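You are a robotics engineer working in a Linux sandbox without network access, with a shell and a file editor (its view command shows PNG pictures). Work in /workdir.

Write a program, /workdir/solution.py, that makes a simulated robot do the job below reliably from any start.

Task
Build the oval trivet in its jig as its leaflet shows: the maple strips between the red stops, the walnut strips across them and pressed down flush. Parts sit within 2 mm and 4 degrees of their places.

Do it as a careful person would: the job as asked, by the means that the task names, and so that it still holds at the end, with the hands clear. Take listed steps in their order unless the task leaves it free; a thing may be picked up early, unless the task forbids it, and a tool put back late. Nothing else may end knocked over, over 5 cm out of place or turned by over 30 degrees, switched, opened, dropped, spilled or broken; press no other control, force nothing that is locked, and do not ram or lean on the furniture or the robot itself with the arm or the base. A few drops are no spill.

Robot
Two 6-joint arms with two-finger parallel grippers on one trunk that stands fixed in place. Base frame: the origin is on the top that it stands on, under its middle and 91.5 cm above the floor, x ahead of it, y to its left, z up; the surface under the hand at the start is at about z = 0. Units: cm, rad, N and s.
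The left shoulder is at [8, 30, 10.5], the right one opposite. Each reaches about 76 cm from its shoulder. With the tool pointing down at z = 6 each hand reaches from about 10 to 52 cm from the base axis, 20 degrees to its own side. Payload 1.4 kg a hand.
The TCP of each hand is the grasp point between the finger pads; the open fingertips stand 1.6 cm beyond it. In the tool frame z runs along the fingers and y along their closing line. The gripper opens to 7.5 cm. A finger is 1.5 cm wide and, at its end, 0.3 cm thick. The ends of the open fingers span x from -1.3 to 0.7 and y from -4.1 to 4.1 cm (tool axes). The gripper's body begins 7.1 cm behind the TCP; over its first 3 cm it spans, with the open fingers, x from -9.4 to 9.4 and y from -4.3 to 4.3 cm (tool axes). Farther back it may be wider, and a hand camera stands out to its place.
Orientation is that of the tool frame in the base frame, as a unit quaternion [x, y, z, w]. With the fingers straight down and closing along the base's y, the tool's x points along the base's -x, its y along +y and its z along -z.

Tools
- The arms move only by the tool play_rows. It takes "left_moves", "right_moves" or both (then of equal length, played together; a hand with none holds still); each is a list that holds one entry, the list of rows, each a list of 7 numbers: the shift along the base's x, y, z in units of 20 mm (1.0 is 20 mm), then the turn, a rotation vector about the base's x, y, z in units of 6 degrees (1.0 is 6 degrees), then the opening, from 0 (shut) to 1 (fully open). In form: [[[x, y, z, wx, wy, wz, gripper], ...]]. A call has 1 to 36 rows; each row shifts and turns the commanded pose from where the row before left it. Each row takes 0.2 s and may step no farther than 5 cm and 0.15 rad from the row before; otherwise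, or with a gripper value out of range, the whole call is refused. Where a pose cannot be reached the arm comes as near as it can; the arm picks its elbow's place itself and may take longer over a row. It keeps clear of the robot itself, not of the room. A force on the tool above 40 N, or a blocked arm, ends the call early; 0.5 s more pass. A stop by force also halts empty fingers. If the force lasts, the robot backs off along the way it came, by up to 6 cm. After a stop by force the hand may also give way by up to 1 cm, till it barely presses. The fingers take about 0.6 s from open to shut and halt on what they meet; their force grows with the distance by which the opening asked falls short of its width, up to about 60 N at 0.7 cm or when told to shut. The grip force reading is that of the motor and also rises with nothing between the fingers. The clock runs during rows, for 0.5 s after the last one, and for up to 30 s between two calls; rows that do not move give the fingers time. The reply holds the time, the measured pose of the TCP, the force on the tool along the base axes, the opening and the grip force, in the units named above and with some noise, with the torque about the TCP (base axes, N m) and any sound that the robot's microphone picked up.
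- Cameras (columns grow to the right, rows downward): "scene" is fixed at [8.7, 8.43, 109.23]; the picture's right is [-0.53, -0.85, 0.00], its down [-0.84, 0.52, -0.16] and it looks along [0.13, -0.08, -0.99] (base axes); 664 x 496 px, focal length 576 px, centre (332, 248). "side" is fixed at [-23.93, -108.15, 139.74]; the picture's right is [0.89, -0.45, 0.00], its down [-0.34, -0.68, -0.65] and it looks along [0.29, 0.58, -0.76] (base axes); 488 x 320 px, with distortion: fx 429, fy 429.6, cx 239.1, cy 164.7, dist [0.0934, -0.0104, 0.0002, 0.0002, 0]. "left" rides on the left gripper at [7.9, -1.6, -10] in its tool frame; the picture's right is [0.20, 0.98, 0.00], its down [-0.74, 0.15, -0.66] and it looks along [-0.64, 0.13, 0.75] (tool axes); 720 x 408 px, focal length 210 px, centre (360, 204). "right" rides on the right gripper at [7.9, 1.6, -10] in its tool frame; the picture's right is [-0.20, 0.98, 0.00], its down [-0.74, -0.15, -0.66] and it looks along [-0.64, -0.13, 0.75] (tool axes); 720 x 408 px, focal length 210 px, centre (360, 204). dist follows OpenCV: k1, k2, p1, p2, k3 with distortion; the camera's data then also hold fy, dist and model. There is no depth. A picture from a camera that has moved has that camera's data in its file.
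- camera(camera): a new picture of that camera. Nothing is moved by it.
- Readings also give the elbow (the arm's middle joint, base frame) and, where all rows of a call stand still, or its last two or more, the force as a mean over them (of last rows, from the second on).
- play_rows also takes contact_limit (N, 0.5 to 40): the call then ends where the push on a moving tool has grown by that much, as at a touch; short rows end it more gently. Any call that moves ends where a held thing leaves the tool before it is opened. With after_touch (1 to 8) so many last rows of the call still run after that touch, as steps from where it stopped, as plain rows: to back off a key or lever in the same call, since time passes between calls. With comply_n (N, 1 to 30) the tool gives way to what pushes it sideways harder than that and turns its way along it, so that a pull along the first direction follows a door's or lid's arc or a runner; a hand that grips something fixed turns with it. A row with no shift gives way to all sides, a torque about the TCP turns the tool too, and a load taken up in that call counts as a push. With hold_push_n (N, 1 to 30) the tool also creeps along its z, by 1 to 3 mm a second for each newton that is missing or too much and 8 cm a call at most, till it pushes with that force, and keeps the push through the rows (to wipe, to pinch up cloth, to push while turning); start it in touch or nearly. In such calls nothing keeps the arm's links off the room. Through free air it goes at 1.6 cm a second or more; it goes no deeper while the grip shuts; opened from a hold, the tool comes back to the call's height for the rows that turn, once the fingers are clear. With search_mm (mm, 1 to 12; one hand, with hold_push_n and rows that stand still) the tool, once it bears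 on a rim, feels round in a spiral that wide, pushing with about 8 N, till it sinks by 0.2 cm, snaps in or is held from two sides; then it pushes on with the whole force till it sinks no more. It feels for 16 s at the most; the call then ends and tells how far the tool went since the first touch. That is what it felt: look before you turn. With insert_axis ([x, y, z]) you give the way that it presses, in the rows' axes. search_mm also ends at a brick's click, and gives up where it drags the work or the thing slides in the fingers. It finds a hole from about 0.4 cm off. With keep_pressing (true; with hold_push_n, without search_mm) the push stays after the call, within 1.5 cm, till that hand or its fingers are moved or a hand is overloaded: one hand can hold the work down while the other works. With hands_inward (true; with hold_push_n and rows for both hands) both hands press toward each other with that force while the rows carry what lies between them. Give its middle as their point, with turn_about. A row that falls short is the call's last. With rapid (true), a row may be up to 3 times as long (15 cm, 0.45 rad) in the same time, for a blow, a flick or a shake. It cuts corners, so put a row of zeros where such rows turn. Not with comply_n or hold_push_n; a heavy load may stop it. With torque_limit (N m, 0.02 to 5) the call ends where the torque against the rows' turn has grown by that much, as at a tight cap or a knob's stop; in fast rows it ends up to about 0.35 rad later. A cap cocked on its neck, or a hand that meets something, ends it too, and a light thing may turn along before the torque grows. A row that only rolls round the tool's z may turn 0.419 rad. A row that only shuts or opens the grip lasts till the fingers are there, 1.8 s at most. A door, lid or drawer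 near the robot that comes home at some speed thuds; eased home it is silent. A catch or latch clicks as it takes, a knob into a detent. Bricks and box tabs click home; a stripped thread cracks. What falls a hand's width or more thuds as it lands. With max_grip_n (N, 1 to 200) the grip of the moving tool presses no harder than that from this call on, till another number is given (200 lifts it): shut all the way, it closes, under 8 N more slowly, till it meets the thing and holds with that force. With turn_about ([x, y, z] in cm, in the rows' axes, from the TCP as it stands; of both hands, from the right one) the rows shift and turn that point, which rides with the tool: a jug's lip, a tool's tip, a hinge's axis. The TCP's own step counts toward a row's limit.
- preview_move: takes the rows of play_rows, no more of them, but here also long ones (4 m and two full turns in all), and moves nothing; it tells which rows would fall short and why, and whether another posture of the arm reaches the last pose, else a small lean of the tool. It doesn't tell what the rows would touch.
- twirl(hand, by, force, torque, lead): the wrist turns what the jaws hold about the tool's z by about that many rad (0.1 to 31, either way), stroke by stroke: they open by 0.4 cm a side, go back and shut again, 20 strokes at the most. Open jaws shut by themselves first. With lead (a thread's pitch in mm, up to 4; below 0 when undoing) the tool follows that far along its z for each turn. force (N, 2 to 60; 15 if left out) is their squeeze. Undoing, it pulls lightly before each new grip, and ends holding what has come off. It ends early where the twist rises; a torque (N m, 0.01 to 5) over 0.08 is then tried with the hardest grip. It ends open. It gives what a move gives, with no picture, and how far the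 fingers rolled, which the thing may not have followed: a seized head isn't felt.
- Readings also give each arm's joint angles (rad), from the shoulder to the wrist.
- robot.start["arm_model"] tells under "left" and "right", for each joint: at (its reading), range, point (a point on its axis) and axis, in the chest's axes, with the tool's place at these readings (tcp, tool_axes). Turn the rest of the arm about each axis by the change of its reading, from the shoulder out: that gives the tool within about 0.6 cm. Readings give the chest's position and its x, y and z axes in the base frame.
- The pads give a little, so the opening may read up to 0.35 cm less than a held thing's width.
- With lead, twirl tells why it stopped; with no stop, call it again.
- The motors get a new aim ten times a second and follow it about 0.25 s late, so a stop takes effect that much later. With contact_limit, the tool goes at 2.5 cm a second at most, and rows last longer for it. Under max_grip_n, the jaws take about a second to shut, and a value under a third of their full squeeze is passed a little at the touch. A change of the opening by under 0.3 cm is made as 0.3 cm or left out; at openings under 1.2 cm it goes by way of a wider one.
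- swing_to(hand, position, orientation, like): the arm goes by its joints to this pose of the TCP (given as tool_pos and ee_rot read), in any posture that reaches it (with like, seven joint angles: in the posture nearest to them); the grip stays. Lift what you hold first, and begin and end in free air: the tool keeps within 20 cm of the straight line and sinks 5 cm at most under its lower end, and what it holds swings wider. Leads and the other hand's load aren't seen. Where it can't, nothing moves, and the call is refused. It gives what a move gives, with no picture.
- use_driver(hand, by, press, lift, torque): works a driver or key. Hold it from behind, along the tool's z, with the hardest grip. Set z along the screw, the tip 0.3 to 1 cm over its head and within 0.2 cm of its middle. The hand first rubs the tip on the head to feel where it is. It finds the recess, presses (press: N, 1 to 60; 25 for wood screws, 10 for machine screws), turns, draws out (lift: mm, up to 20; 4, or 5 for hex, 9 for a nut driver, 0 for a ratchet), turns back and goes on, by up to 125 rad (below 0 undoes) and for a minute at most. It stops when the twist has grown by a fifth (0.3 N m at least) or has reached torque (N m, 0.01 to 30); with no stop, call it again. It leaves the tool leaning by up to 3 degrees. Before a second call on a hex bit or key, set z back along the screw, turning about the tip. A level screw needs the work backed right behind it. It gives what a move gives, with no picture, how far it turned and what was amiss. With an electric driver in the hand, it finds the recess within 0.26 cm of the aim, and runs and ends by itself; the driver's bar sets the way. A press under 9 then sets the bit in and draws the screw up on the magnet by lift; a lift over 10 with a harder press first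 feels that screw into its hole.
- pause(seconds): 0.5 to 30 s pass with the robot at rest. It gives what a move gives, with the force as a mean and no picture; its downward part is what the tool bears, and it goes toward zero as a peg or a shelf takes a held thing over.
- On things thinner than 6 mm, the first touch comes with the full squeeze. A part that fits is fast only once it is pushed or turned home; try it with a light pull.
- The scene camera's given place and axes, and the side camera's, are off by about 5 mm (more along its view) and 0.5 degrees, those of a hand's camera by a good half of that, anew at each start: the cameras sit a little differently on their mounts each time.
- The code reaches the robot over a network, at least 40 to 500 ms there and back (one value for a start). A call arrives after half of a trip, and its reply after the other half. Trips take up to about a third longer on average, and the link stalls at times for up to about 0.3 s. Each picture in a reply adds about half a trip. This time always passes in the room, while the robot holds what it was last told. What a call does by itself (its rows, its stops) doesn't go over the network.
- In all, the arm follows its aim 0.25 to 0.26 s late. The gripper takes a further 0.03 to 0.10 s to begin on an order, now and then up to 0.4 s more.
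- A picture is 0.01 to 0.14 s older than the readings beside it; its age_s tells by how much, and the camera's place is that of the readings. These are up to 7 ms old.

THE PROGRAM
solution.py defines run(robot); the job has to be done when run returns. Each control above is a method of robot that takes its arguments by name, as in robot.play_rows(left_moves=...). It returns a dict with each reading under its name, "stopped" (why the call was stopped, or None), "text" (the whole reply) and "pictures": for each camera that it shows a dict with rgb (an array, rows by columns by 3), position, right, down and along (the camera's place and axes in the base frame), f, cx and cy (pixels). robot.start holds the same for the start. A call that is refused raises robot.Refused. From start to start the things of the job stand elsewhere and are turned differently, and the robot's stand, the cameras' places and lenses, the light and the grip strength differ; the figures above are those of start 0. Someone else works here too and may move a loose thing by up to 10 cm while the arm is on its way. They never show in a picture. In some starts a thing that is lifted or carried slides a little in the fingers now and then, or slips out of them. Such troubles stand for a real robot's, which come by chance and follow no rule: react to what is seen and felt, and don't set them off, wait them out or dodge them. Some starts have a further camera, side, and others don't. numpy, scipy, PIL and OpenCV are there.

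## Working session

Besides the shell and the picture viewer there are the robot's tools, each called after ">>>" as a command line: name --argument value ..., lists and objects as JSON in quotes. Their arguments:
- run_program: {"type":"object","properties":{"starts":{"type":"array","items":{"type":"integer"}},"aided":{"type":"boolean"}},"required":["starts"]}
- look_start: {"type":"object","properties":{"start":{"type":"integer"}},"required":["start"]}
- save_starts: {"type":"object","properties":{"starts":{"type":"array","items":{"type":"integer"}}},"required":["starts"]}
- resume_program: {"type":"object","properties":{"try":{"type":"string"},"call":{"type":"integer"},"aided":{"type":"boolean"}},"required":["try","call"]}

Start 0 reads:
t: 0.0
left_tool_pos: [39.92, 29.73, 12.95]
left_ee_rot: [-0.002, 1.0, -0.002, 0.003]
left_ft_force: [-0.7, 0.9, -0.6]
left_ft_torque: [-0.02, 0.0, -0.03]
left_grip_width: 7.5
left_grasp_force: 0.2
left_joint angles: [0.005, 0.435, 0.0, 1.276, 1.426, 1.566, 0.009]
left_elbow: [19.1, 29.88, 34.5]
right_tool_pos: [39.99, -29.75, 13.06]
right_ee_rot: [0.002, 1.0, 0.002, 0.004]
right_ft_force: [0.4, 0.2, -0.2]
right_ft_torque: [-0.03, 0.0, -0.02]
right_grip_width: 7.5
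right_grasp_force: 0.1
right_joint angles: [0.003, 0.433, 0.0, 1.272, 1.428, 1.567, 0.009]
right_elbow: [19.12, -29.9, 34.5]
chest position: [0.01, -0.01, 10.51]
chest axes: [[1.0, 0.0, 0.0], [0.0, 1.0, 0.0], [0.0, 0.0, 1.0]]
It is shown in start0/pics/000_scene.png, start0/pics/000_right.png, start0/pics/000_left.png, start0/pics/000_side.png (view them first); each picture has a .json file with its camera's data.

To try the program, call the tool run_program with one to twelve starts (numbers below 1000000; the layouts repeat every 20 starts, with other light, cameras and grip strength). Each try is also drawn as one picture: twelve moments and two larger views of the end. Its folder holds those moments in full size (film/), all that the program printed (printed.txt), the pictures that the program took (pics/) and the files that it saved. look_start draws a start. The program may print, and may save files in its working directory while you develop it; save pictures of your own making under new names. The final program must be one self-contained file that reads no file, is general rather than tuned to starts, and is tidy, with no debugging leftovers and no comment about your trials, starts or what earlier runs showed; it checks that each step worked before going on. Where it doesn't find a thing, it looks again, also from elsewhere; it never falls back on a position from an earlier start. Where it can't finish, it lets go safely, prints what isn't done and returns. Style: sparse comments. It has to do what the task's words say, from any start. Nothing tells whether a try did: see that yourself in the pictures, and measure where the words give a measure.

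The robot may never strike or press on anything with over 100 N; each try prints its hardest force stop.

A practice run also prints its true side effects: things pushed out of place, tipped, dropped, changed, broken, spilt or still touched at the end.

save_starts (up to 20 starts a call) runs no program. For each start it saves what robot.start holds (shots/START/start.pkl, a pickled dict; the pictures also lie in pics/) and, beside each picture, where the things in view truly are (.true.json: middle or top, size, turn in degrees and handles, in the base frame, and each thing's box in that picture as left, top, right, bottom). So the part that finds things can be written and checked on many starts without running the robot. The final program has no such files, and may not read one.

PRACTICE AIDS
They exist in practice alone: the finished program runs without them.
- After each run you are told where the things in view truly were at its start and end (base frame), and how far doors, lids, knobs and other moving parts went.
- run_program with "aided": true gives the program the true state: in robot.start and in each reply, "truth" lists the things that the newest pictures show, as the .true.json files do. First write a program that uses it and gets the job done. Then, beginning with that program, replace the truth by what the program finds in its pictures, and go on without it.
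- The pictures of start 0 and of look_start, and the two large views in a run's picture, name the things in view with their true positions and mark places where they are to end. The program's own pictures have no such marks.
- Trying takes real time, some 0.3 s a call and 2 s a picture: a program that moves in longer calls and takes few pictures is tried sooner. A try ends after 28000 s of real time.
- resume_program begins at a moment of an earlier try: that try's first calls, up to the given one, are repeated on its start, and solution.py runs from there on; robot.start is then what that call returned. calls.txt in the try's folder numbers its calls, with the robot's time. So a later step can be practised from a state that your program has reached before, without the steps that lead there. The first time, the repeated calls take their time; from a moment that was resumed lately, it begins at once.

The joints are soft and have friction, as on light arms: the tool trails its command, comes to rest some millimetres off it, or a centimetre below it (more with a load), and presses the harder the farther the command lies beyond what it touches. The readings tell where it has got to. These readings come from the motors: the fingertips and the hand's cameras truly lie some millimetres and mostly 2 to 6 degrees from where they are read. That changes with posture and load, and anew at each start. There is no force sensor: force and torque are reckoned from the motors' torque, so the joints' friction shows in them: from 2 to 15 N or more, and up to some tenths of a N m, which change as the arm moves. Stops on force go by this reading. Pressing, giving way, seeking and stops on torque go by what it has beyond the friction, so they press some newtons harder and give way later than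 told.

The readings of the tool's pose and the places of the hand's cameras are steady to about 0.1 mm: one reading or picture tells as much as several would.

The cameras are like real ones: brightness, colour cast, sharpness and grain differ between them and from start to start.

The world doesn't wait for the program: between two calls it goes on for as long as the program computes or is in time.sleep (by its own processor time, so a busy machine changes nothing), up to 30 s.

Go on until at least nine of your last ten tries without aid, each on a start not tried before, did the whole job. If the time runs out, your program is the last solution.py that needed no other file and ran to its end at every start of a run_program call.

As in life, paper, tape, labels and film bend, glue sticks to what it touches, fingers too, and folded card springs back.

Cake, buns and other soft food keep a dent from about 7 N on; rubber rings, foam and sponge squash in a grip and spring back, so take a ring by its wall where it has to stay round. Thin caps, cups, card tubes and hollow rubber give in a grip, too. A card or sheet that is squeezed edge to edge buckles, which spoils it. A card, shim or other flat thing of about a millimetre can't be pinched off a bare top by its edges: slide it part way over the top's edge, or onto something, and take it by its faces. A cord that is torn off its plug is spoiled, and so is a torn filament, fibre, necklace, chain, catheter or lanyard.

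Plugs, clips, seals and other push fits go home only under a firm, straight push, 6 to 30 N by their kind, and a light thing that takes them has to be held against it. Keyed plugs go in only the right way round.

```bash
cd /workdir; ls -laR . | head -50; for f in start0/pics/*.json; do echo $f; cat $f; echo; done; nproc; free -g; python3 -c "import numpy, scipy, cv2, sys; print(sys.version, numpy.__version__, scipy.__version__, cv2.__version__)"
```

```text
.:
total 16
drwxr-xr-x  4 agent agent 4096 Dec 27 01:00 .
drwxr-xr-x 22 root  root  4096 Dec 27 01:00 ..
drwxr-xr-x  2 agent agent 4096 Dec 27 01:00 pics
drwxr-xr-x  3 agent agent 4096 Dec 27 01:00 start0

./pics:
total 8
drwxr-xr-x 2 agent agent 4096 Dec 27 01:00 .
drwxr-xr-x 4 agent agent 4096 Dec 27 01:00 ..

./start0:
total 12
drwxr-xr-x 3 agent agent 4096 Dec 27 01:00 .
drwxr-xr-x 4 agent agent 4096 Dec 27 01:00 ..
drwxr-xr-x 2 agent agent 4096 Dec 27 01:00 pics

./start0/pics:
total 1472
drwxr-xr-x 2 agent agent   4096 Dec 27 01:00 .
drwxr-xr-x 3 agent agent   4096 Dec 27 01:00 ..
-rw-r--r-- 1 agent agent    193 Jan  1  1970 000_left.json
-rw-r--r-- 1 agent agent 347538 Jan  1  1970 000_left.png
-rw-r--r-- 1 agent agent    195 Jan  1  1970 000_right.json
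-rw-r--r-- 1 agent agent 349992 Jan  1  1970 000_right.png
-rw-r--r-- 1 agent agent    191 Jan  1  1970 000_scene.json
-rw-r--r-- 1 agent agent 504100 Jan  1  1970 000_scene.png
-rw-r--r-- 1 agent agent    274 Jan  1  1970 000_side.json
-rw-r--r-- 1 agent agent 273311 Jan  1  1970 000_side.png
start0/pics/000_left.json
{"position": [31.98, 28.12, 22.85], "right": [-0.2054, 0.9787, -0.0057], "down": [0.7345, 0.158, 0.66], "along": [0.6468, 0.1313, -0.7513], "f": 209.6, "cx": 360.0, "cy": 204.0, "age_s": 0.107}
start0/pics/000_right.json
{"position": [32.05, -28.14, 23.0], "right": [0.2075, 0.9782, 0.0065], "down": [0.7314, -0.1596, 0.663], "along": [0.6496, -0.1329, -0.7486], "f": 209.6, "cx": 360.0, "cy": 204.0, "age_s": 0.106}
start0/pics/000_scene.json
{"position": [8.7, 8.43, 109.23], "right": [-0.5268, -0.85, 0.0], "down": [-0.8397, 0.5204, -0.1555], "along": [0.1322, -0.0819, -0.9878], "f": 576.0, "cx": 332.0, "cy": 248.0, "age_s": 0.11}
start0/pics/000_side.json
{"position": [-23.93, -108.15, 139.74], "right": [0.8932, -0.4497, 0.0], "down": [-0.34, -0.6752, -0.6546], "along": [0.2944, 0.5847, -0.756], "f": 429.0, "cx": 239.1, "cy": 164.7, "fy": 429.6, "dist": [0.0934, -0.0104, 0.0002, 0.0002, 0], "model": "radial", "age_s": 0.117}
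2
               total        used        free      shared  buff/cache   available
Mem:               3           0           3           0           0           3
Swap:              0           0           0
3.13.15 (main, Aug  5 2026, 12:25:43) [GCC 15.3.0] 2.3.5 1.16.1 4.12.0
```

View /workdir/start0/pics/000_scene.png

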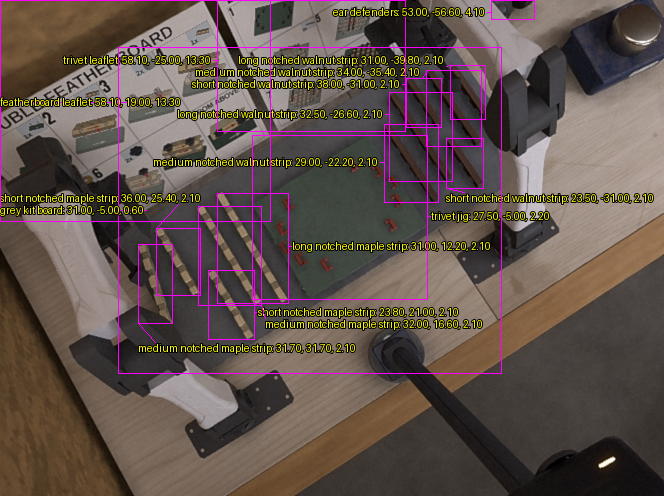

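View /workdir/start0/pics/000_right.png

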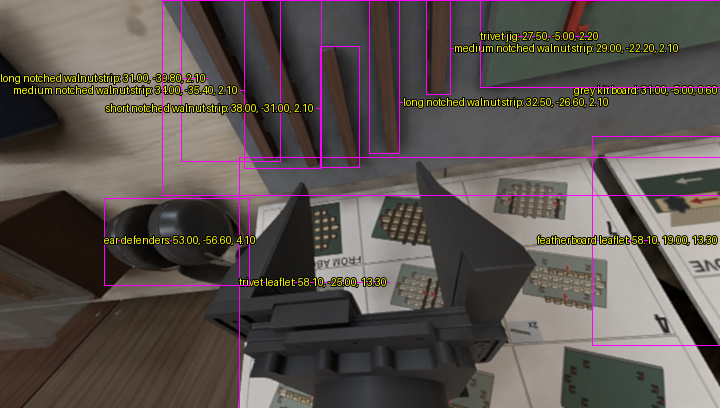

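View /workdir/start0/pics/000_left.png

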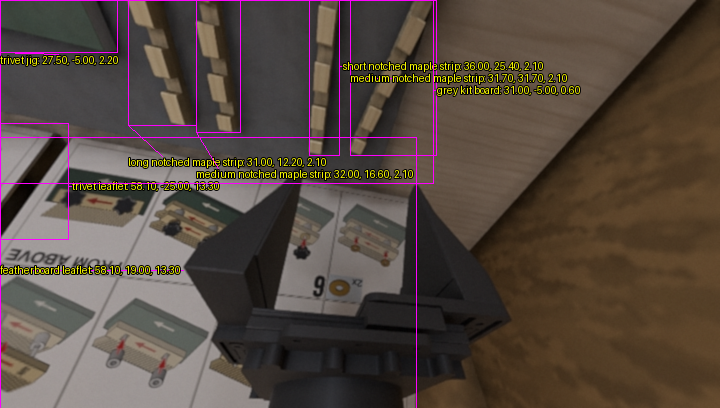

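View /workdir/start0/pics/000_side.png

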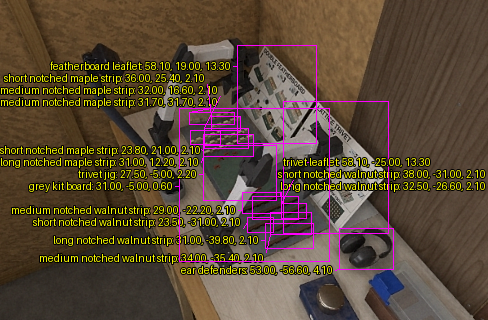

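>>> save_starts --starts '[0,1,2,3,4,5,6,7,8,9,10,11,12,13,14,15,16,17,18,19]'

```text
shots/0: start.pkl, pics/000_scene.true.json, pics/000_right.true.json, pics/000_left.true.json, pics/000_side.true.json
shots/1: start.pkl, pics/000_scene.true.json, pics/000_right.true.json, pics/000_left.true.json, pics/000_side.true.json
shots/2: start.pkl, pics/000_scene.true.json, pics/000_right.true.json, pics/000_left.true.json, pics/000_side.true.json
shots/3: start.pkl, pics/000_scene.true.json, pics/000_right.true.json, pics/000_left.true.json, pics/000_side.true.json
shots/4: start.pkl, pics/000_scene.true.json, pics/000_right.true.json, pics/000_left.true.json, pics/000_side.true.json
shots/5: start.pkl, pics/000_scene.true.json, pics/000_right.true.json, pics/000_left.true.json, pics/000_side.true.json
shots/6: start.pkl, pics/000_scene.true.json, pics/000_right.true.json, pics/000_left.true.json, pics/000_side.true.json
shots/7: start.pkl, pics/000_scene.true.json, pics/000_right.true.json, pics/000_left.true.json, pics/000_side.true.json
shots/8: start.pkl, pics/000_scene.true.json, pics/000_right.true.json, pics/000_left.true.json, pics/000_side.true.json
shots/9: start.pkl, pics/000_scene.true.json, pics/000_right.true.json, pics/000_left.true.json, pics/000_side.true.json
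shots/10: start.pkl, pics/000_scene.true.json, pics/000_right.true.json, pics/000_left.true.json, pics/000_side.true.json
shots/11: start.pkl, pics/000_scene.true.json, pics/000_right.true.json, pics/000_left.true.json, pics/000_side.true.json
shots/12: start.pkl, pics/000_scene.true.json, pics/000_right.true.json, pics/000_left.true.json, pics/000_side.true.json
shots/13: start.pkl, pics/000_scene.true.json, pics/000_right.true.json, pics/000_left.true.json, pics/000_side.true.json
shots/14: start.pkl, pics/000_scene.true.json, pics/000_right.true.json, pics/000_left.true.json, pics/000_side.true.json
shots/15: start.pkl, pics/000_scene.true.json, pics/000_right.true.json, pics/000_left.true.json, pics/000_side.true.json
shots/16: start.pkl, pics/000_scene.true.json, pics/000_right.true.json, pics/000_left.true.json, pics/000_side.true.json
shots/17: start.pkl, pics/000_scene.true.json, pics/000_right.true.json, pics/000_left.true.json, pics/000_side.true.json
shots/18: start.pkl, pics/000_scene.true.json, pics/000_right.true.json, pics/000_left.true.json, pics/000_side.true.json
shots/19: start.pkl, pics/000_scene.true.json, pics/000_right.true.json, pics/000_left.true.json, pics/000_side.true.json
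```

```bash
cd /workdir; ls -la shots/0 shots/0/pics; cat shots/0/pics/000_scene.true.json; echo; python3 -c "
import pickle
d=pickle.load(open('shots/0/start.pkl','rb'))
for k,v in d.items():
    if k=='pictures':
        for c,p in v.items(): print(c,{kk:(vv.shape if kk=='rgb' else vv) for kk,vv in p.items()})
    else: print(k, repr(v))
"
```

```text
shots/0:
total 3164
drwxr-xr-x  3 agent agent    4096 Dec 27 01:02 .
drwxr-xr-x 22 agent agent    4096 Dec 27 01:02 ..
drwxr-xr-x  2 agent agent    4096 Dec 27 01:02 pics
-rw-r--r--  1 agent agent 3224208 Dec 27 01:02 start.pkl

shots/0/pics:
total 1460
drwxr-xr-x 2 agent agent   4096 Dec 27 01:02 .
drwxr-xr-x 3 agent agent   4096 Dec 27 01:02 ..
-rw-r--r-- 1 agent agent    193 Jan  1  1970 000_left.json
-rw-r--r-- 1 agent agent 346475 Jan  1  1970 000_left.png
-rw-r--r-- 1 agent agent   2542 Jan  1  1970 000_left.true.json
-rw-r--r-- 1 agent agent    195 Jan  1  1970 000_right.json
-rw-r--r-- 1 agent agent 343013 Jan  1  1970 000_right.png
-rw-r--r-- 1 agent agent   2607 Jan  1  1970 000_right.true.json
-rw-r--r-- 1 agent agent    191 Jan  1  1970 000_scene.json
-rw-r--r-- 1 agent agent 494662 Jan  1  1970 000_scene.png
-rw-r--r-- 1 agent agent   2782 Jan  1  1970 000_scene.true.json
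-rw-r--r-- 1 agent agent    274 Jan  1  1970 000_side.json
-rw-r--r-- 1 agent agent 263009 Jan  1  1970 000_side.png
-rw-r--r-- 1 agent agent   2795 Jan  1  1970 000_side.true.json
{"time_s": 0.0, "things": [{"name": "short notched maple strip", "centre": [23.8, 21.0, 2.1], "size": [14.2, 1.2, 1.8], "yaw": 0.0, "tilt": 0, "foot_top_z": [1.2, 3.0], "box": [208, 270, 254, 339]}, {"name": "medium notched maple strip", "centre": [31.7, 31.7, 2.1], "size": [21.2, 1.2, 1.8], "yaw": 168.0, "tilt": 0, "foot_top_z": [1.2, 3.0], "box": [138, 244, 172, 323]}, {"name": "long notched maple strip", "centre": [31.0, 12.2, 2.1], "size": [23.8, 1.2, 1.8], "yaw": 0.0, "tilt": 0, "foot_top_z": [1.2, 3.0], "box": [217, 193, 288, 303]}, {"name": "medium notched maple strip", "centre": [32.0, 16.6, 2.1], "size": [21.2, 1.2, 1.8], "yaw": 0.0, "tilt": 0, "foot_top_z": [1.2, 3.0], "box": [198, 206, 261, 305]}, {"name": "short notched maple strip", "centre": [36.0, 25.4, 2.1], "size": [14.2, 1.2, 1.8], "yaw": 0.0, "tilt": 0, "foot_top_z": [1.2, 3.0], "box": [156, 228, 200, 295]}, {"name": "short notched walnut strip", "centre": [23.5, -31.0, 2.1], "size": [10.6, 1.2, 1.8], "yaw": 0.0, "tilt": 0, "foot_top_z": [1.2, 3.0], "box": [446, 138, 483, 188]}, {"name": "medium notched walnut strip", "centre": [29.0, -22.2, 2.1], "size": [17.2, 1.2, 1.8], "yaw": 0.0, "tilt": 0, "foot_top_z": [1.2, 3.0], "box": [384, 124, 438, 202]}, {"name": "long notched walnut strip", "centre": [31.0, -39.8, 2.1], "size": [20.0, 1.2, 1.8], "yaw": 0.0, "tilt": 0, "foot_top_z": [1.2, 3.0], "box": [450, 65, 485, 119]}, {"name": "long notched walnut strip", "centre": [32.5, -26.6, 2.1], "size": [20.0, 1.2, 1.8], "yaw": 0.0, "tilt": 0, "foot_top_z": [1.2, 3.0], "box": [389, 92, 452, 181]}, {"name": "medium notched walnut strip",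 "centre": [34.0, -35.4, 2.1], "size": [17.2, 1.2, 1.8], "yaw": 0.0, "tilt": 0, "foot_top_z": [1.2, 3.0], "box": [426, 70, 481, 146]}, {"name": "short notched walnut strip", "centre": [38.0, -31.0, 2.1], "size": [10.6, 1.2, 1.8], "yaw": 0.0, "tilt": 0, "foot_top_z": [1.2, 3.0], "box": [406, 78, 441, 127]}, {"name": "trivet leaflet", "centre": [58.1, -25.0, 13.3], "size": [42.0, 19.3, 26.5], "yaw": -90.0, "tilt": 0, "foot_top_z": [0.0, 26.5], "box": [217, 0, 405, 131]}, {"name": "featherboard leaflet", "centre": [58.1, 19.0, 13.3], "size": [42.0, 19.3, 26.5], "yaw": -90.0, "tilt": 0, "foot_top_z": [0.0, 26.5], "box": [0, 0, 270, 221]}, {"name": "grey kit board", "centre": [31.0, -5.0, 0.6], "size": [76.0, 31.0, 1.2], "yaw": -90.0, "tilt": 0, "foot_top_z": [0.0, 1.2], "box": [118, 47, 501, 373]}, {"name": "trivet jig", "centre": [27.5, -5.0, 2.2], "size": [26.0, 21.0, 2.0], "yaw": -90.0, "tilt": 0, "foot_top_z": [1.2, 3.2], "box": [252, 135, 427, 299]}, {"name": "ear defenders", "centre": [53.0, -56.6, 4.1], "size": [12.6, 19.1, 8.2], "yaw": -90.0, "tilt": 0, "foot_top_z": [0.0, 8.2], "handles": [[62.0, -56.6, 1.7]], "box": [491, 0, 534, 19]}]}
stopped None
text 't: 0.0\nleft_tool_pos: [39.92, 29.73, 12.95]\nleft_ee_rot: [-0.002, 1.0, -0.002, 0.003]\nleft_ft_force: [-0.7, 0.9, -0.6]\nleft_ft_torque: [-0.02, 0.0, -0.03]\nleft_grip_width: 7.5\nleft_grasp_force: 0.2\nleft_joint angles: [0.005, 0.435, 0.0, 1.276, 1.426, 1.566, 0.009]\nleft_elbow: [19.1, 29.88, 34.5]\nright_tool_pos: [39.99, -29.75, 13.06]\nright_ee_rot: [0.002, 1.0, 0.002, 0.004]\nright_ft_force: [0.4, 0.2, -0.2]\nright_ft_torque: [-0.03, 0.0, -0.02]\nright_grip_width: 7.5\nright_grasp_force: 0.1\nright_joint angles: [0.003, 0.433, 0.0, 1.272, 1.428, 1.567, 0.009]\nright_elbow: [19.12, -29.9, 34.5]\nchest position: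 [0.01, -0.01, 10.51]\nchest axes: [[1.0, 0.0, 0.0], [0.0, 1.0, 0.0], [0.0, 0.0, 1.0]]'
t 0.0
left_tool_pos [39.92, 29.73, 12.95]
left_ee_rot [-0.002, 1.0, -0.002, 0.003]
left_ft_force [-0.7, 0.9, -0.6]
left_ft_torque [-0.02, 0.0, -0.03]
left_grip_width 7.5
left_grasp_force 0.2
left_joint angles [0.005, 0.435, 0.0, 1.276, 1.426, 1.566, 0.009]
left_elbow [19.1, 29.88, 34.5]
right_tool_pos [39.99, -29.75, 13.06]
right_ee_rot [0.002, 1.0, 0.002, 0.004]
right_ft_force [0.4, 0.2, -0.2]
right_ft_torque [-0.03, 0.0, -0.02]
right_grip_width 7.5
right_grasp_force 0.1
right_joint angles [0.003, 0.433, 0.0, 1.272, 1.428, 1.567, 0.009]
right_elbow [19.12, -29.9, 34.5]
chest position [0.01, -0.01, 10.51]
chest axes [[1.0, 0.0, 0.0], [0.0, 1.0, 0.0], [0.0, 0.0, 1.0]]
scene {'position': array([  8.7 ,   8.43, 109.23]), 'right': array([-0.5268, -0.85  ,  0.    ]), 'down': array([-0.8397,  0.5204, -0.1555]), 'along': array([ 0.1322, -0.0819, -0.9878]), 'f': 576.0, 'cx': 332.0, 'cy': 248.0, 'age_s': 0.11, 'rgb': (496, 664, 3)}
right {'position': array([ 32.05, -28.14,  23.  ]), 'right': array([0.2075, 0.9782, 0.0065]), 'down': array([ 0.7314, -0.1596,  0.663 ]), 'along': array([ 0.6496, -0.1329, -0.7486]), 'f': 209.6, 'cx': 360.0, 'cy': 204.0, 'age_s': 0.106, 'rgb': (408, 720, 3)}
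left {'position': array([31.98, 28.12, 22.85]), 'right': array([-0.2054,  0.9787, -0.0057]), 'down': array([0.7345, 0.158 , 0.66  ]), 'along': array([ 0.6468,  0.1313, -0.7513]), 'f': 209.6, 'cx': 360.0, 'cy': 204.0, 'age_s': 0.107, 'rgb': (408, 720, 3)}
side {'position': array([ -23.93, -108.15,  139.74]), 'right': array([ 0.8932, -0.4497,  0.    ]), 'down': array([-0.34  , -0.6752, -0.6546]), 'along': array([ 0.2944,  0.5847, -0.756 ]), 'f': 429.0, 'cx': 239.1, 'cy': 164.7, 'fy': 429.6, 'dist': array([ 0.0934, -0.0104,  0.0002,  0.0002,  0.    ]), 'model': 'radial', 'age_s': 0.117, 'rgb': (320, 488, 3)}
arm_model {'left': {'at': [0.00454, 0.43389, 0.0, 1.27618, 1.42646, 1.56573, 0.00803], 'range': [[-2.58309, 3.01942], [-1.53589, 2.05949], [0.0, 0.0], [0.03491, 3.05433], [-1.53589, 1.53589], [0.03491, 3.10669], [-2.05949, 2.05949]], 'point': [[6.0, 30.0, -4.09], [8.0, 29.99, 0.0], [8.0, 29.99, 0.0], [19.1, 29.94, 23.96], [44.19, 29.82, 26.5], [48.18, 29.81, 19.12], [44.25, 29.81, 15.57]], 'axis': [[0.0, 0.0, -1.0], [0.0045, 1.0, 0.0], [0.0, 0.0, 0.0], [0.0045, 1.0, 0.0], [0.0045, 1.0, 0.0], [1.0, -0.0045, 0.0052], [-0.0052, 0.005, 1.0]], 'slides': [False, False, False, False, False, False, False], 'tcp': [39.92, 29.73, 2.45], 'tool_axes': [[-1.0, -0.0035, -0.0052], [-0.0035, 1.0, -0.005], [0.0052, -0.005, -1.0]]}, 'right': {'at': [0.00436, 0.43302, 0.0, 1.27182, 1.42716, 1.56678, 0.0082], 'range': [[-2.58309, 3.01942], [-1.53589, 2.05949], [0.0, 0.0], [0.03491, 3.05433], [-1.53589, 1.53589], [0.03491, 3.10669], [-2.05949, 2.05949]], 'point': [[6.0, -30.0, -4.09], [8.0, -29.99, 0.0], [8.0, -29.99, 0.0], [19.08, -29.94, 23.97], [44.16, -29.83, 26.64], [48.18, -29.82, 19.28], [44.26, -29.82, 15.71]], 'axis': [[0.0, 0.0, 1.0], [-0.0043, 1.0, 0.0], [0.0, 0.0, 0.0], [-0.0043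, 1.0, 0.0], [-0.0043, 1.0, 0.0], [-0.9999, -0.0043, -0.0096], [0.0096, 0.0041, -0.9999]], 'slides': [False, False, False, False, False, False, False], 'tcp': [39.99, -29.75, 2.57], 'tool_axes': [[-0.9999, 0.0038, -0.0096], [0.0037, 1.0, 0.0041], [0.0096, 0.0041, -0.9999]]}}
```

View /workdir/shots/0/pics/000_scene.png

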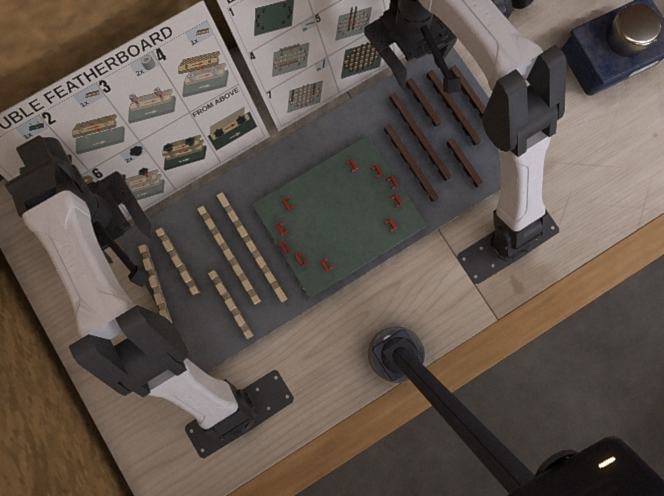

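```bash
cd /workdir; mkdir -p view; python3 -c "
import json,cv2,numpy as np,pickle
for s in range(20):
    t=json.load(open(f'shots/{s}/pics/000_scene.true.json'))
    d=pickle.load(open(f'shots/{s}/start.pkl','rb'))
    print('== start',s, d['left_tool_pos'], d['right_tool_pos'], list(d['pictures'].keys()), [ (p['rgb'].shape, round(p['f'])) for p in d['pictures'].values()], d['pictures']['scene']['position'])
    for x in t['things']:
        print('   ',x['name'],x['centre'],x['size'],x['yaw'],x['tilt'])
" > view/truths.txt; head -120 view/truths.txt; grep == view/truths.txt
python3 -c "
import cv2,numpy as np
for k in range(0,20,4):
    ims=[cv2.resize(cv2.imread(f'/workdir/shots/{s}/pics/000_scene.png'),(664,496)) for s in range(k,k+4)]
    cv2.imwrite(f'/workdir/view/scenes{k}.png',np.vstack([np.hstack(ims[:2]),np.hstack(ims[2:])]))
"
```

```text
== start 0 [39.92, 29.73, 12.95] [39.99, -29.75, 13.06] ['scene', 'right', 'left', 'side'] [((496, 664, 3), 576), ((408, 720, 3), 210), ((408, 720, 3), 210), ((320, 488, 3), 429)] [  8.7    8.43 109.23]
    short notched maple strip [23.8, 21.0, 2.1] [14.2, 1.2, 1.8] 0.0 0
    medium notched maple strip [31.7, 31.7, 2.1] [21.2, 1.2, 1.8] 168.0 0
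    long notched maple strip [31.0, 12.2, 2.1] [23.8, 1.2, 1.8] 0.0 0
    medium notched maple strip [32.0, 16.6, 2.1] [21.2, 1.2, 1.8] 0.0 0
    short notched maple strip [36.0, 25.4, 2.1] [14.2, 1.2, 1.8] 0.0 0
    short notched walnut strip [23.5, -31.0, 2.1] [10.6, 1.2, 1.8] 0.0 0
    medium notched walnut strip [29.0, -22.2, 2.1] [17.2, 1.2, 1.8] 0.0 0
    long notched walnut strip [31.0, -39.8, 2.1] [20.0, 1.2, 1.8] 0.0 0
    long notched walnut strip [32.5, -26.6, 2.1] [20.0, 1.2, 1.8] 0.0 0
    medium notched walnut strip [34.0, -35.4, 2.1] [17.2, 1.2, 1.8] 0.0 0
    short notched walnut strip [38.0, -31.0, 2.1] [10.6, 1.2, 1.8] 0.0 0
    trivet leaflet [58.1, -25.0, 13.3] [42.0, 19.3, 26.5] -90.0 0
    featherboard leaflet [58.1, 19.0, 13.3] [42.0, 19.3, 26.5] -90.0 0
    grey kit board [31.0, -5.0, 0.6] [76.0, 31.0, 1.2] -90.0 0
    trivet jig [27.5, -5.0, 2.2] [26.0, 21.0, 2.0] -90.0 0
    ear defenders [53.0, -56.6, 4.1] [12.6, 19.1, 8.2] -90.0 0
== start 1 [39.83, 29.72, 13.21] [39.87, -29.74, 13.1] ['scene', 'right', 'left', 'side'] [((496, 664, 3), 540), ((408, 720, 3), 210), ((408, 720, 3), 210), ((320, 488, 3), 420)] [ 28.56   9.26 107.45]
    short notched maple strip [23.8, 21.0, 2.1] [14.2, 1.2, 1.8] 0.0 0
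    medium notched maple strip [31.0, 29.8, 2.1] [21.2, 1.2, 1.8] 0.0 0
    long notched maple strip [31.0, 12.2, 2.1] [23.8, 1.2, 1.8] 0.0 0
    medium notched maple strip [32.0, 16.6, 2.1] [21.2, 1.2, 1.8] 0.0 0
    short notched maple strip [36.0, 25.4, 2.1] [14.2, 1.2, 1.8] 0.0 0
    short notched walnut strip [23.5, -31.0, 2.1] [10.6, 1.2, 1.8] 0.0 0
    medium notched walnut strip [29.0, -22.2, 2.1] [17.2, 1.2, 1.8] 0.0 0
    long notched walnut strip [31.1, -45.0, 0.6] [20.0, 1.2, 1.8] 178.0 90
    long notched walnut strip [32.5, -26.6, 2.1] [20.0, 1.2, 1.8] 0.0 0
    medium notched walnut strip [34.0, -35.4, 2.1] [17.2, 1.2, 1.8] 0.0 0
    short notched walnut strip [38.0, -31.0, 2.1] [10.6, 1.2, 1.8] 0.0 0
    trivet leaflet [58.1, -25.0, 13.3] [42.0, 19.3, 26.5] -90.0 0
    featherboard leaflet [58.1, 19.0, 13.3] [42.0, 19.3, 26.5] -90.0 0
    grey kit board [31.0, -5.0, 0.6] [76.0, 31.0, 1.2] -90.0 0
    trivet jig [27.5, -5.0, 2.2] [26.0, 21.0, 2.0] -90.0 0
    ear defenders [53.0, -56.6, 4.1] [12.6, 19.1, 8.2] -90.0 0
== start 2 [39.96, 29.73, 11.09] [39.88, -29.74, 13.11] ['scene', 'right', 'left', 'side'] [((496, 664, 3), 474), ((408, 720, 3), 210), ((408, 720, 3), 210), ((320, 488, 3), 429)] [ 12.58   9.36 108.21]
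    short notched maple strip [28.8, 16.0, 2.1] [14.2, 1.2, 1.8] 0.0 0
    medium notched maple strip [36.0, 24.8, 2.1] [21.2, 1.2, 1.8] 0.0 0
    long notched maple strip [36.0, 7.2, 2.1] [23.8, 1.2, 1.8] 0.0 0
    medium notched maple strip [37.0, 11.6, 2.1] [21.2, 1.2, 1.8] 0.0 0
    short notched maple strip [41.0, 20.4, 2.1] [14.2, 1.2, 1.8] 0.0 0
    short notched walnut strip [28.5, -36.0, 2.1] [10.6, 1.2, 1.8] 0.0 0
    medium notched walnut strip [34.0, -27.2, 2.1] [17.2, 1.2, 1.8] 0.0 0
    long notched walnut strip [36.0, -44.8, 2.1] [20.0, 1.2, 1.8] 0.0 0
    long notched walnut strip [37.5, -31.6, 2.1] [20.0, 1.2, 1.8] 0.0 0
    medium notched walnut strip [39.0, -40.4, 2.1] [17.2, 1.2, 1.8] 0.0 0
    short notched walnut strip [43.0, -36.0, 2.1] [10.6, 1.2, 1.8] 0.0 0
    trivet leaflet [63.3, -30.9, 13.3] [42.0, 19.3, 26.5] -92.0 0
    grey kit board [36.0, -10.0, 0.6] [76.0, 31.0, 1.2] -90.0 0
    trivet jig [32.5, -10.0, 2.2] [26.0, 21.0, 2.0] -90.0 0
    featherboard leaflet [63.1, 14.0, 13.3] [42.0, 19.3, 26.5] -90.0 0
    ear defenders [58.0, -61.6, 4.1] [12.6, 19.1, 8.2] -90.0 0
== start 3 [40.02, 29.75, 11.55] [39.9, -29.78, 13.08] ['scene', 'right', 'left', 'side'] [((496, 664, 3), 586), ((408, 720, 3), 210), ((408, 720, 3), 210), ((320, 488, 3), 362)] [ 50.88   6.17 104.72]
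    short notched maple strip [23.8, 21.0, 2.1] [14.2, 1.2, 1.8] 0.0 0
    medium notched maple strip [31.0, 29.8, 2.1] [21.2, 1.2, 1.8] 0.0 0
    long notched maple strip [31.0, 12.2, 2.1] [23.8, 1.2, 1.8] 0.0 0
    medium notched maple strip [32.0, 16.6, 2.1] [21.2, 1.2, 1.8] 0.0 0
    short notched maple strip [36.0, 25.4, 2.1] [14.2, 1.2, 1.8] 0.0 0
    short notched walnut strip [23.5, -31.0, 2.1] [10.6, 1.2, 1.8] 0.0 0
    medium notched walnut strip [29.0, -22.2, 2.1] [17.2, 1.2, 1.8] 0.0 0
    long notched walnut strip [31.0, -39.8, 2.1] [20.0, 1.2, 1.8] 0.0 0
    long notched walnut strip [32.5, -26.6, 2.1] [20.0, 1.2, 1.8] 0.0 0
    medium notched walnut strip [32.0, -34.0, 2.1] [17.2, 1.2, 1.8] -179.0 0
    short notched walnut strip [38.0, -31.0, 2.1] [10.6, 1.2, 1.8] 0.0 0
    trivet leaflet [58.2, -25.3, 13.3] [42.0, 19.3, 26.5] -91.0 0
    featherboard leaflet [58.1, 19.0, 13.3] [42.0, 19.3, 26.5] -90.0 0
    grey kit board [31.0, -5.0, 0.6] [76.0, 31.0, 1.2] -90.0 0
    trivet jig [27.5, -5.0, 2.2] [26.0, 21.0, 2.0] -90.0 0
    ear defenders [53.0, -56.6, 4.1] [12.6, 19.1, 8.2] -90.0 0
== start 4 [39.86, 29.75, 13.12] [39.93, -29.71, 13.07] ['scene', 'right', 'left', 'side'] [((496, 664, 3), 576), ((408, 720, 3), 210), ((408, 720, 3), 210), ((320, 488, 3), 429)] [ 44.1   16.68 105.46]
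    short notched maple strip [23.8, 16.0, 2.1] [14.2, 1.2, 1.8] 0.0 0
    medium notched maple strip [31.0, 24.8, 2.1] [21.2, 1.2, 1.8] 0.0 0
    long notched maple strip [31.0, 7.2, 2.1] [23.8, 1.2, 1.8] 0.0 0
    medium notched maple strip [32.0, 11.6, 2.1] [21.2, 1.2, 1.8] 0.0 0
    short notched maple strip [36.0, 20.4, 2.1] [14.2, 1.2, 1.8] 0.0 0
    short notched walnut strip [23.5, -36.0, 2.1] [10.6, 1.2, 1.8] 0.0 0
    medium notched walnut strip [29.0, -27.2, 2.1] [17.2, 1.2, 1.8] 0.0 0
    long notched walnut strip [31.0, -44.8, 2.1] [20.0, 1.2, 1.8] 0.0 0
    long notched walnut strip [32.5, -31.6, 2.1] [20.0, 1.2, 1.8] 0.0 0
    medium notched walnut strip [34.0, -40.4, 2.1] [17.2, 1.2, 1.8] 0.0 0
    short notched walnut strip [38.0, -36.0, 2.1] [10.6, 1.2, 1.8] 0.0 0
    trivet leaflet [58.1, -30.0, 13.3] [42.0, 19.3, 26.5] -90.0 0
    featherboard leaflet [58.1, 14.0, 13.3] [42.0, 19.3, 26.5] -90.0 0
    grey kit board [31.0, -10.0, 0.6] [76.0, 31.0, 1.2] -90.0 0
    trivet jig [27.5, -10.0, 2.2] [26.0, 21.0, 2.0] -90.0 0
    ear defenders [53.0, -61.6, 4.1] [12.6, 19.1, 8.2] -90.0 0
== start 5 [39.89, 29.7, 12.91] [39.82, -29.78, 13.08] ['scene', 'right', 'left', 'side'] [((496, 664, 3), 495), ((408, 720, 3), 210), ((408, 720, 3), 210), ((320, 488, 3), 429)] [ 42.32  -5.35 108.8 ]
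    short notched maple strip [28.8, 31.0, 2.1] [14.2, 1.2, 1.8] 0.0 0
    medium notched maple strip [33.0, 41.2, 2.1] [21.2, 1.2, 1.8] 7.0 0
    long notched maple strip [36.0, 22.2, 2.1] [23.8, 1.2, 1.8] 0.0 0
    medium notched maple strip [37.0, 26.6, 2.1] [21.2, 1.2, 1.8] 0.0 0
    short notched maple strip [41.0, 35.4, 2.1] [14.2, 1.2, 1.8] 0.0 0
    short notched walnut strip [28.5, -21.0, 2.1] [10.6, 1.2, 1.8] 0.0 0
    medium notched walnut strip [34.0, -12.2, 2.1] [17.2, 1.2, 1.8] 0.0 0
    long notched walnut strip [36.0, -29.8, 2.1] [20.0, 1.2, 1.8] 0.0 0
    long notched walnut strip [35.7, -16.0, 2.1] [20.0, 1.2, 1.8] 176.0 0
    medium notched walnut strip [39.0, -25.4, 2.1] [17.2, 1.2, 1.8] 0.0 0
    short notched walnut strip [43.0, -21.0, 2.1] [10.6, 1.2, 1.8] 0.0 0
    featherboard leaflet [63.1, 29.0, 13.3] [42.0, 19.3, 26.5] -90.0 0
    ear defenders [58.0, -46.6, 4.1] [12.6, 19.1, 8.2] -90.0 0
    trivet leaflet [63.1, -15.0, 13.3] [42.0, 19.3, 26.5] -90.0 0
    grey kit board [36.0, 5.0, 0.6] [76.0, 31.0, 1.2] -90.0 0
    trivet jig [32.5, 5.0, 2.2] [26.0, 21.0, 2.0] -90.0 0
== start 6 [39.93, 29.72, 12.18] [39.91, -29.72, 13.09] ['scene', 'right', 'left', 'side'] [((496, 664, 3), 627), ((408, 720, 3), 210), ((408, 720, 3), 210), ((320, 488, 3), 359)] [ 57.1   -3.72 103.53]
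    short notched maple strip [28.8, 26.0, 2.1] [14.2, 1.2, 1.8] 0.0 0
    medium notched maple strip [36.0, 34.8, 2.1] [21.2, 1.2, 1.8] 0.0 0
    long notched maple strip [36.0, 17.2, 2.1] [23.8, 1.2, 1.8] 0.0 0
    medium notched maple strip [37.0, 21.6, 2.1] [21.2, 1.2, 1.8] 0.0 0
    short notched maple strip [41.0, 30.4, 2.1] [14.2, 1.2, 1.8] 0.0 0
    short notched walnut strip [28.5, -26.0, 2.1] [10.6, 1.2, 1.8] 0.0 0
    medium notched walnut strip [34.0, -17.2, 2.1] [17.2, 1.2, 1.8] 0.0 0
    long notched walnut strip [34.8, -37.2, 2.1] [20.0, 1.2, 1.8] -171.0 0
    long notched walnut strip [37.5, -21.6, 2.1] [20.0, 1.2, 1.8] 0.0 0
    medium notched walnut strip [39.0, -30.4, 2.1] [17.2, 1.2, 1.8] 0.0 0
    short notched walnut strip [43.0, -26.0, 2.1] [10.6, 1.2, 1.8] 0.0 0
    featherboard leaflet [63.1, 24.0, 13.3] [42.0, 19.3, 26.5] -90.0 0
    trivet leaflet [63.1, -20.0, 13.3] [42.0, 19.3, 26.5] -90.0 0
    ear defenders [58.0, -51.6, 4.1] [12.6, 19.1, 8.2] -90.0 0
    grey kit board [36.0, 0.0, 0.6] [76.0, 31.0, 1.2] -90.0 0
    trivet jig [32.5, 0.0, 2.2] [26.0, 21.0, 2.0] -90.0 0
== start 7 [39.92, 29.73, 12.36] [39.89, -29.77, 13.09] ['scene', 'right', 'left', 'side'] [((496, 664, 3), 679), ((408, 720, 3), 210), ((408, 720, 3), 210), ((320, 488, 3), 429)] [ 45.5    5.27 108.18]
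== start 0 [39.92, 29.73, 12.95] [39.99, -29.75, 13.06] ['scene', 'right', 'left', 'side'] [((496, 664, 3), 576), ((408, 720, 3), 210), ((408, 720, 3), 210), ((320, 488, 3), 429)] [  8.7    8.43 109.23]
== start 1 [39.83, 29.72, 13.21] [39.87, -29.74, 13.1] ['scene', 'right', 'left', 'side'] [((496, 664, 3), 540), ((408, 720, 3), 210), ((408, 720, 3), 210), ((320, 488, 3), 420)] [ 28.56   9.26 107.45]
== start 2 [39.96, 29.73, 11.09] [39.88, -29.74, 13.11] ['scene', 'right', 'left', 'side'] [((496, 664, 3), 474), ((408, 720, 3), 210), ((408, 720, 3), 210), ((320, 488, 3), 429)] [ 12.58   9.36 108.21]
== start 3 [40.02, 29.75, 11.55] [39.9, -29.78, 13.08] ['scene', 'right', 'left', 'side'] [((496, 664, 3), 586), ((408, 720, 3), 210), ((408, 720, 3), 210), ((320, 488, 3), 362)] [ 50.88   6.17 104.72]
== start 4 [39.86, 29.75, 13.12] [39.93, -29.71, 13.07] ['scene', 'right', 'left', 'side'] [((496, 664, 3), 576), ((408, 720, 3), 210), ((408, 720, 3), 210), ((320, 488, 3), 429)] [ 44.1   16.68 105.46]
== start 5 [39.89, 29.7, 12.91] [39.82, -29.78, 13.08] ['scene', 'right', 'left', 'side'] [((496, 664, 3), 495), ((408, 720, 3), 210), ((408, 720, 3), 210), ((320, 488, 3), 429)] [ 42.32  -5.35 108.8 ]
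== start 6 [39.93, 29.72, 12.18] [39.91, -29.72, 13.09] ['scene', 'right', 'left', 'side'] [((496, 664, 3), 627), ((408, 720, 3), 210), ((408, 720, 3), 210), ((320, 488, 3), 359)] [ 57.1   -3.72 103.53]
== start 7 [39.92, 29.73, 12.36] [39.89, -29.77, 13.09] ['scene', 'right', 'left', 'side'] [((496, 664, 3), 679), ((408, 720, 3), 210), ((408, 720, 3), 210), ((320, 488, 3), 429)] [ 45.5    5.27 108.18]
== start 8 [39.97, 29.7, 11.73] [39.84, -29.72, 13.06] ['scene', 'right', 'left', 'side'] [((496, 664, 3), 610), ((408, 720, 3), 210), ((408, 720, 3), 210), ((320, 488, 3), 405)] [ 44.66  20.05 101.41]
== start 9 [39.72, 29.72, 13.29] [39.73, -29.74, 13.12] ['scene', 'right', 'left', 'side'] [((496, 664, 3), 570), ((408, 720, 3), 210), ((408, 720, 3), 210), ((320, 488, 3), 429)] [ 12.47   6.62 109.16]
== start 10 [39.89, 29.71, 12.35] [39.71, -29.74, 13.12] ['scene', 'right', 'left', 'side'] [((496, 664, 3), 486), ((408, 720, 3), 210), ((408, 720, 3), 210), ((320, 488, 3), 376)] [ 25.99  14.2  109.25]
== start 11 [39.95, 29.7, 11.68] [39.89, -29.79, 13.09] ['scene', 'right', 'left', 'side'] [((496, 664, 3), 681), ((408, 720, 3), 210), ((408, 720, 3), 210), ((320, 488, 3), 429)] [ 39.18   1.87 108.39]
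== start 12 [39.8, 29.73, 13.21] [39.9, -29.77, 13.09] ['scene', 'right', 'left', 'side'] [((496, 664, 3), 676), ((408, 720, 3), 210), ((408, 720, 3), 210), ((320, 488, 3), 395)] [ 61.06   3.22 102.19]
== start 13 [39.93, 29.71, 12.1] [39.64, -29.76, 13.13] ['scene', 'right', 'left', 'side'] [((496, 664, 3), 585), ((408, 720, 3), 210), ((408, 720, 3), 210), ((320, 488, 3), 429)] [ 11.77   6.92 107.85]
== start 14 [39.76, 29.71, 13.28] [39.81, -29.77, 13.11] ['scene', 'right', 'left', 'side'] [((496, 664, 3), 568), ((408, 720, 3), 210), ((408, 720, 3), 210), ((320, 488, 3), 429)] [ 11.93   7.86 107.12]
== start 15 [39.99, 29.72, 11.55] [39.9, -29.77, 13.09] ['scene', 'right', 'left', 'side'] [((496, 664, 3), 616), ((408, 720, 3), 210), ((408, 720, 3), 210), ((320, 488, 3), 429)] [ 56.46   2.33 102.98]
== start 16 [39.88, 29.76, 12.58] [39.85, -29.72, 13.09] ['scene', 'right', 'left', 'side'] [((496, 664, 3), 573), ((408, 720, 3), 210), ((408, 720, 3), 210), ((320, 488, 3), 429)] [ 12.56   6.52 107.42]
== start 17 [39.89, 29.7, 12.17] [39.66, -29.76, 13.15] ['scene', 'right', 'left', 'side'] [((496, 664, 3), 553), ((408, 720, 3), 210), ((408, 720, 3), 210), ((320, 488, 3), 429)] [ 10.62  13.45 106.73]
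== start 18 [39.85, 29.74, 13.16] [39.71, -29.75, 12.96] ['scene', 'right', 'left', 'side'] [((496, 664, 3), 544), ((408, 720, 3), 210), ((408, 720, 3), 210), ((320, 488, 3), 429)] [ 12.85  10.03 107.69]
== start 19 [39.76, 29.76, 11.88] [40.34, -29.75, 13.02] ['scene', 'right', 'left', 'side'] [((496, 664, 3), 550), ((408, 720, 3), 210), ((408, 720, 3), 210), ((320, 488, 3), 416)] [ 29.09   9.37 108.25]
```

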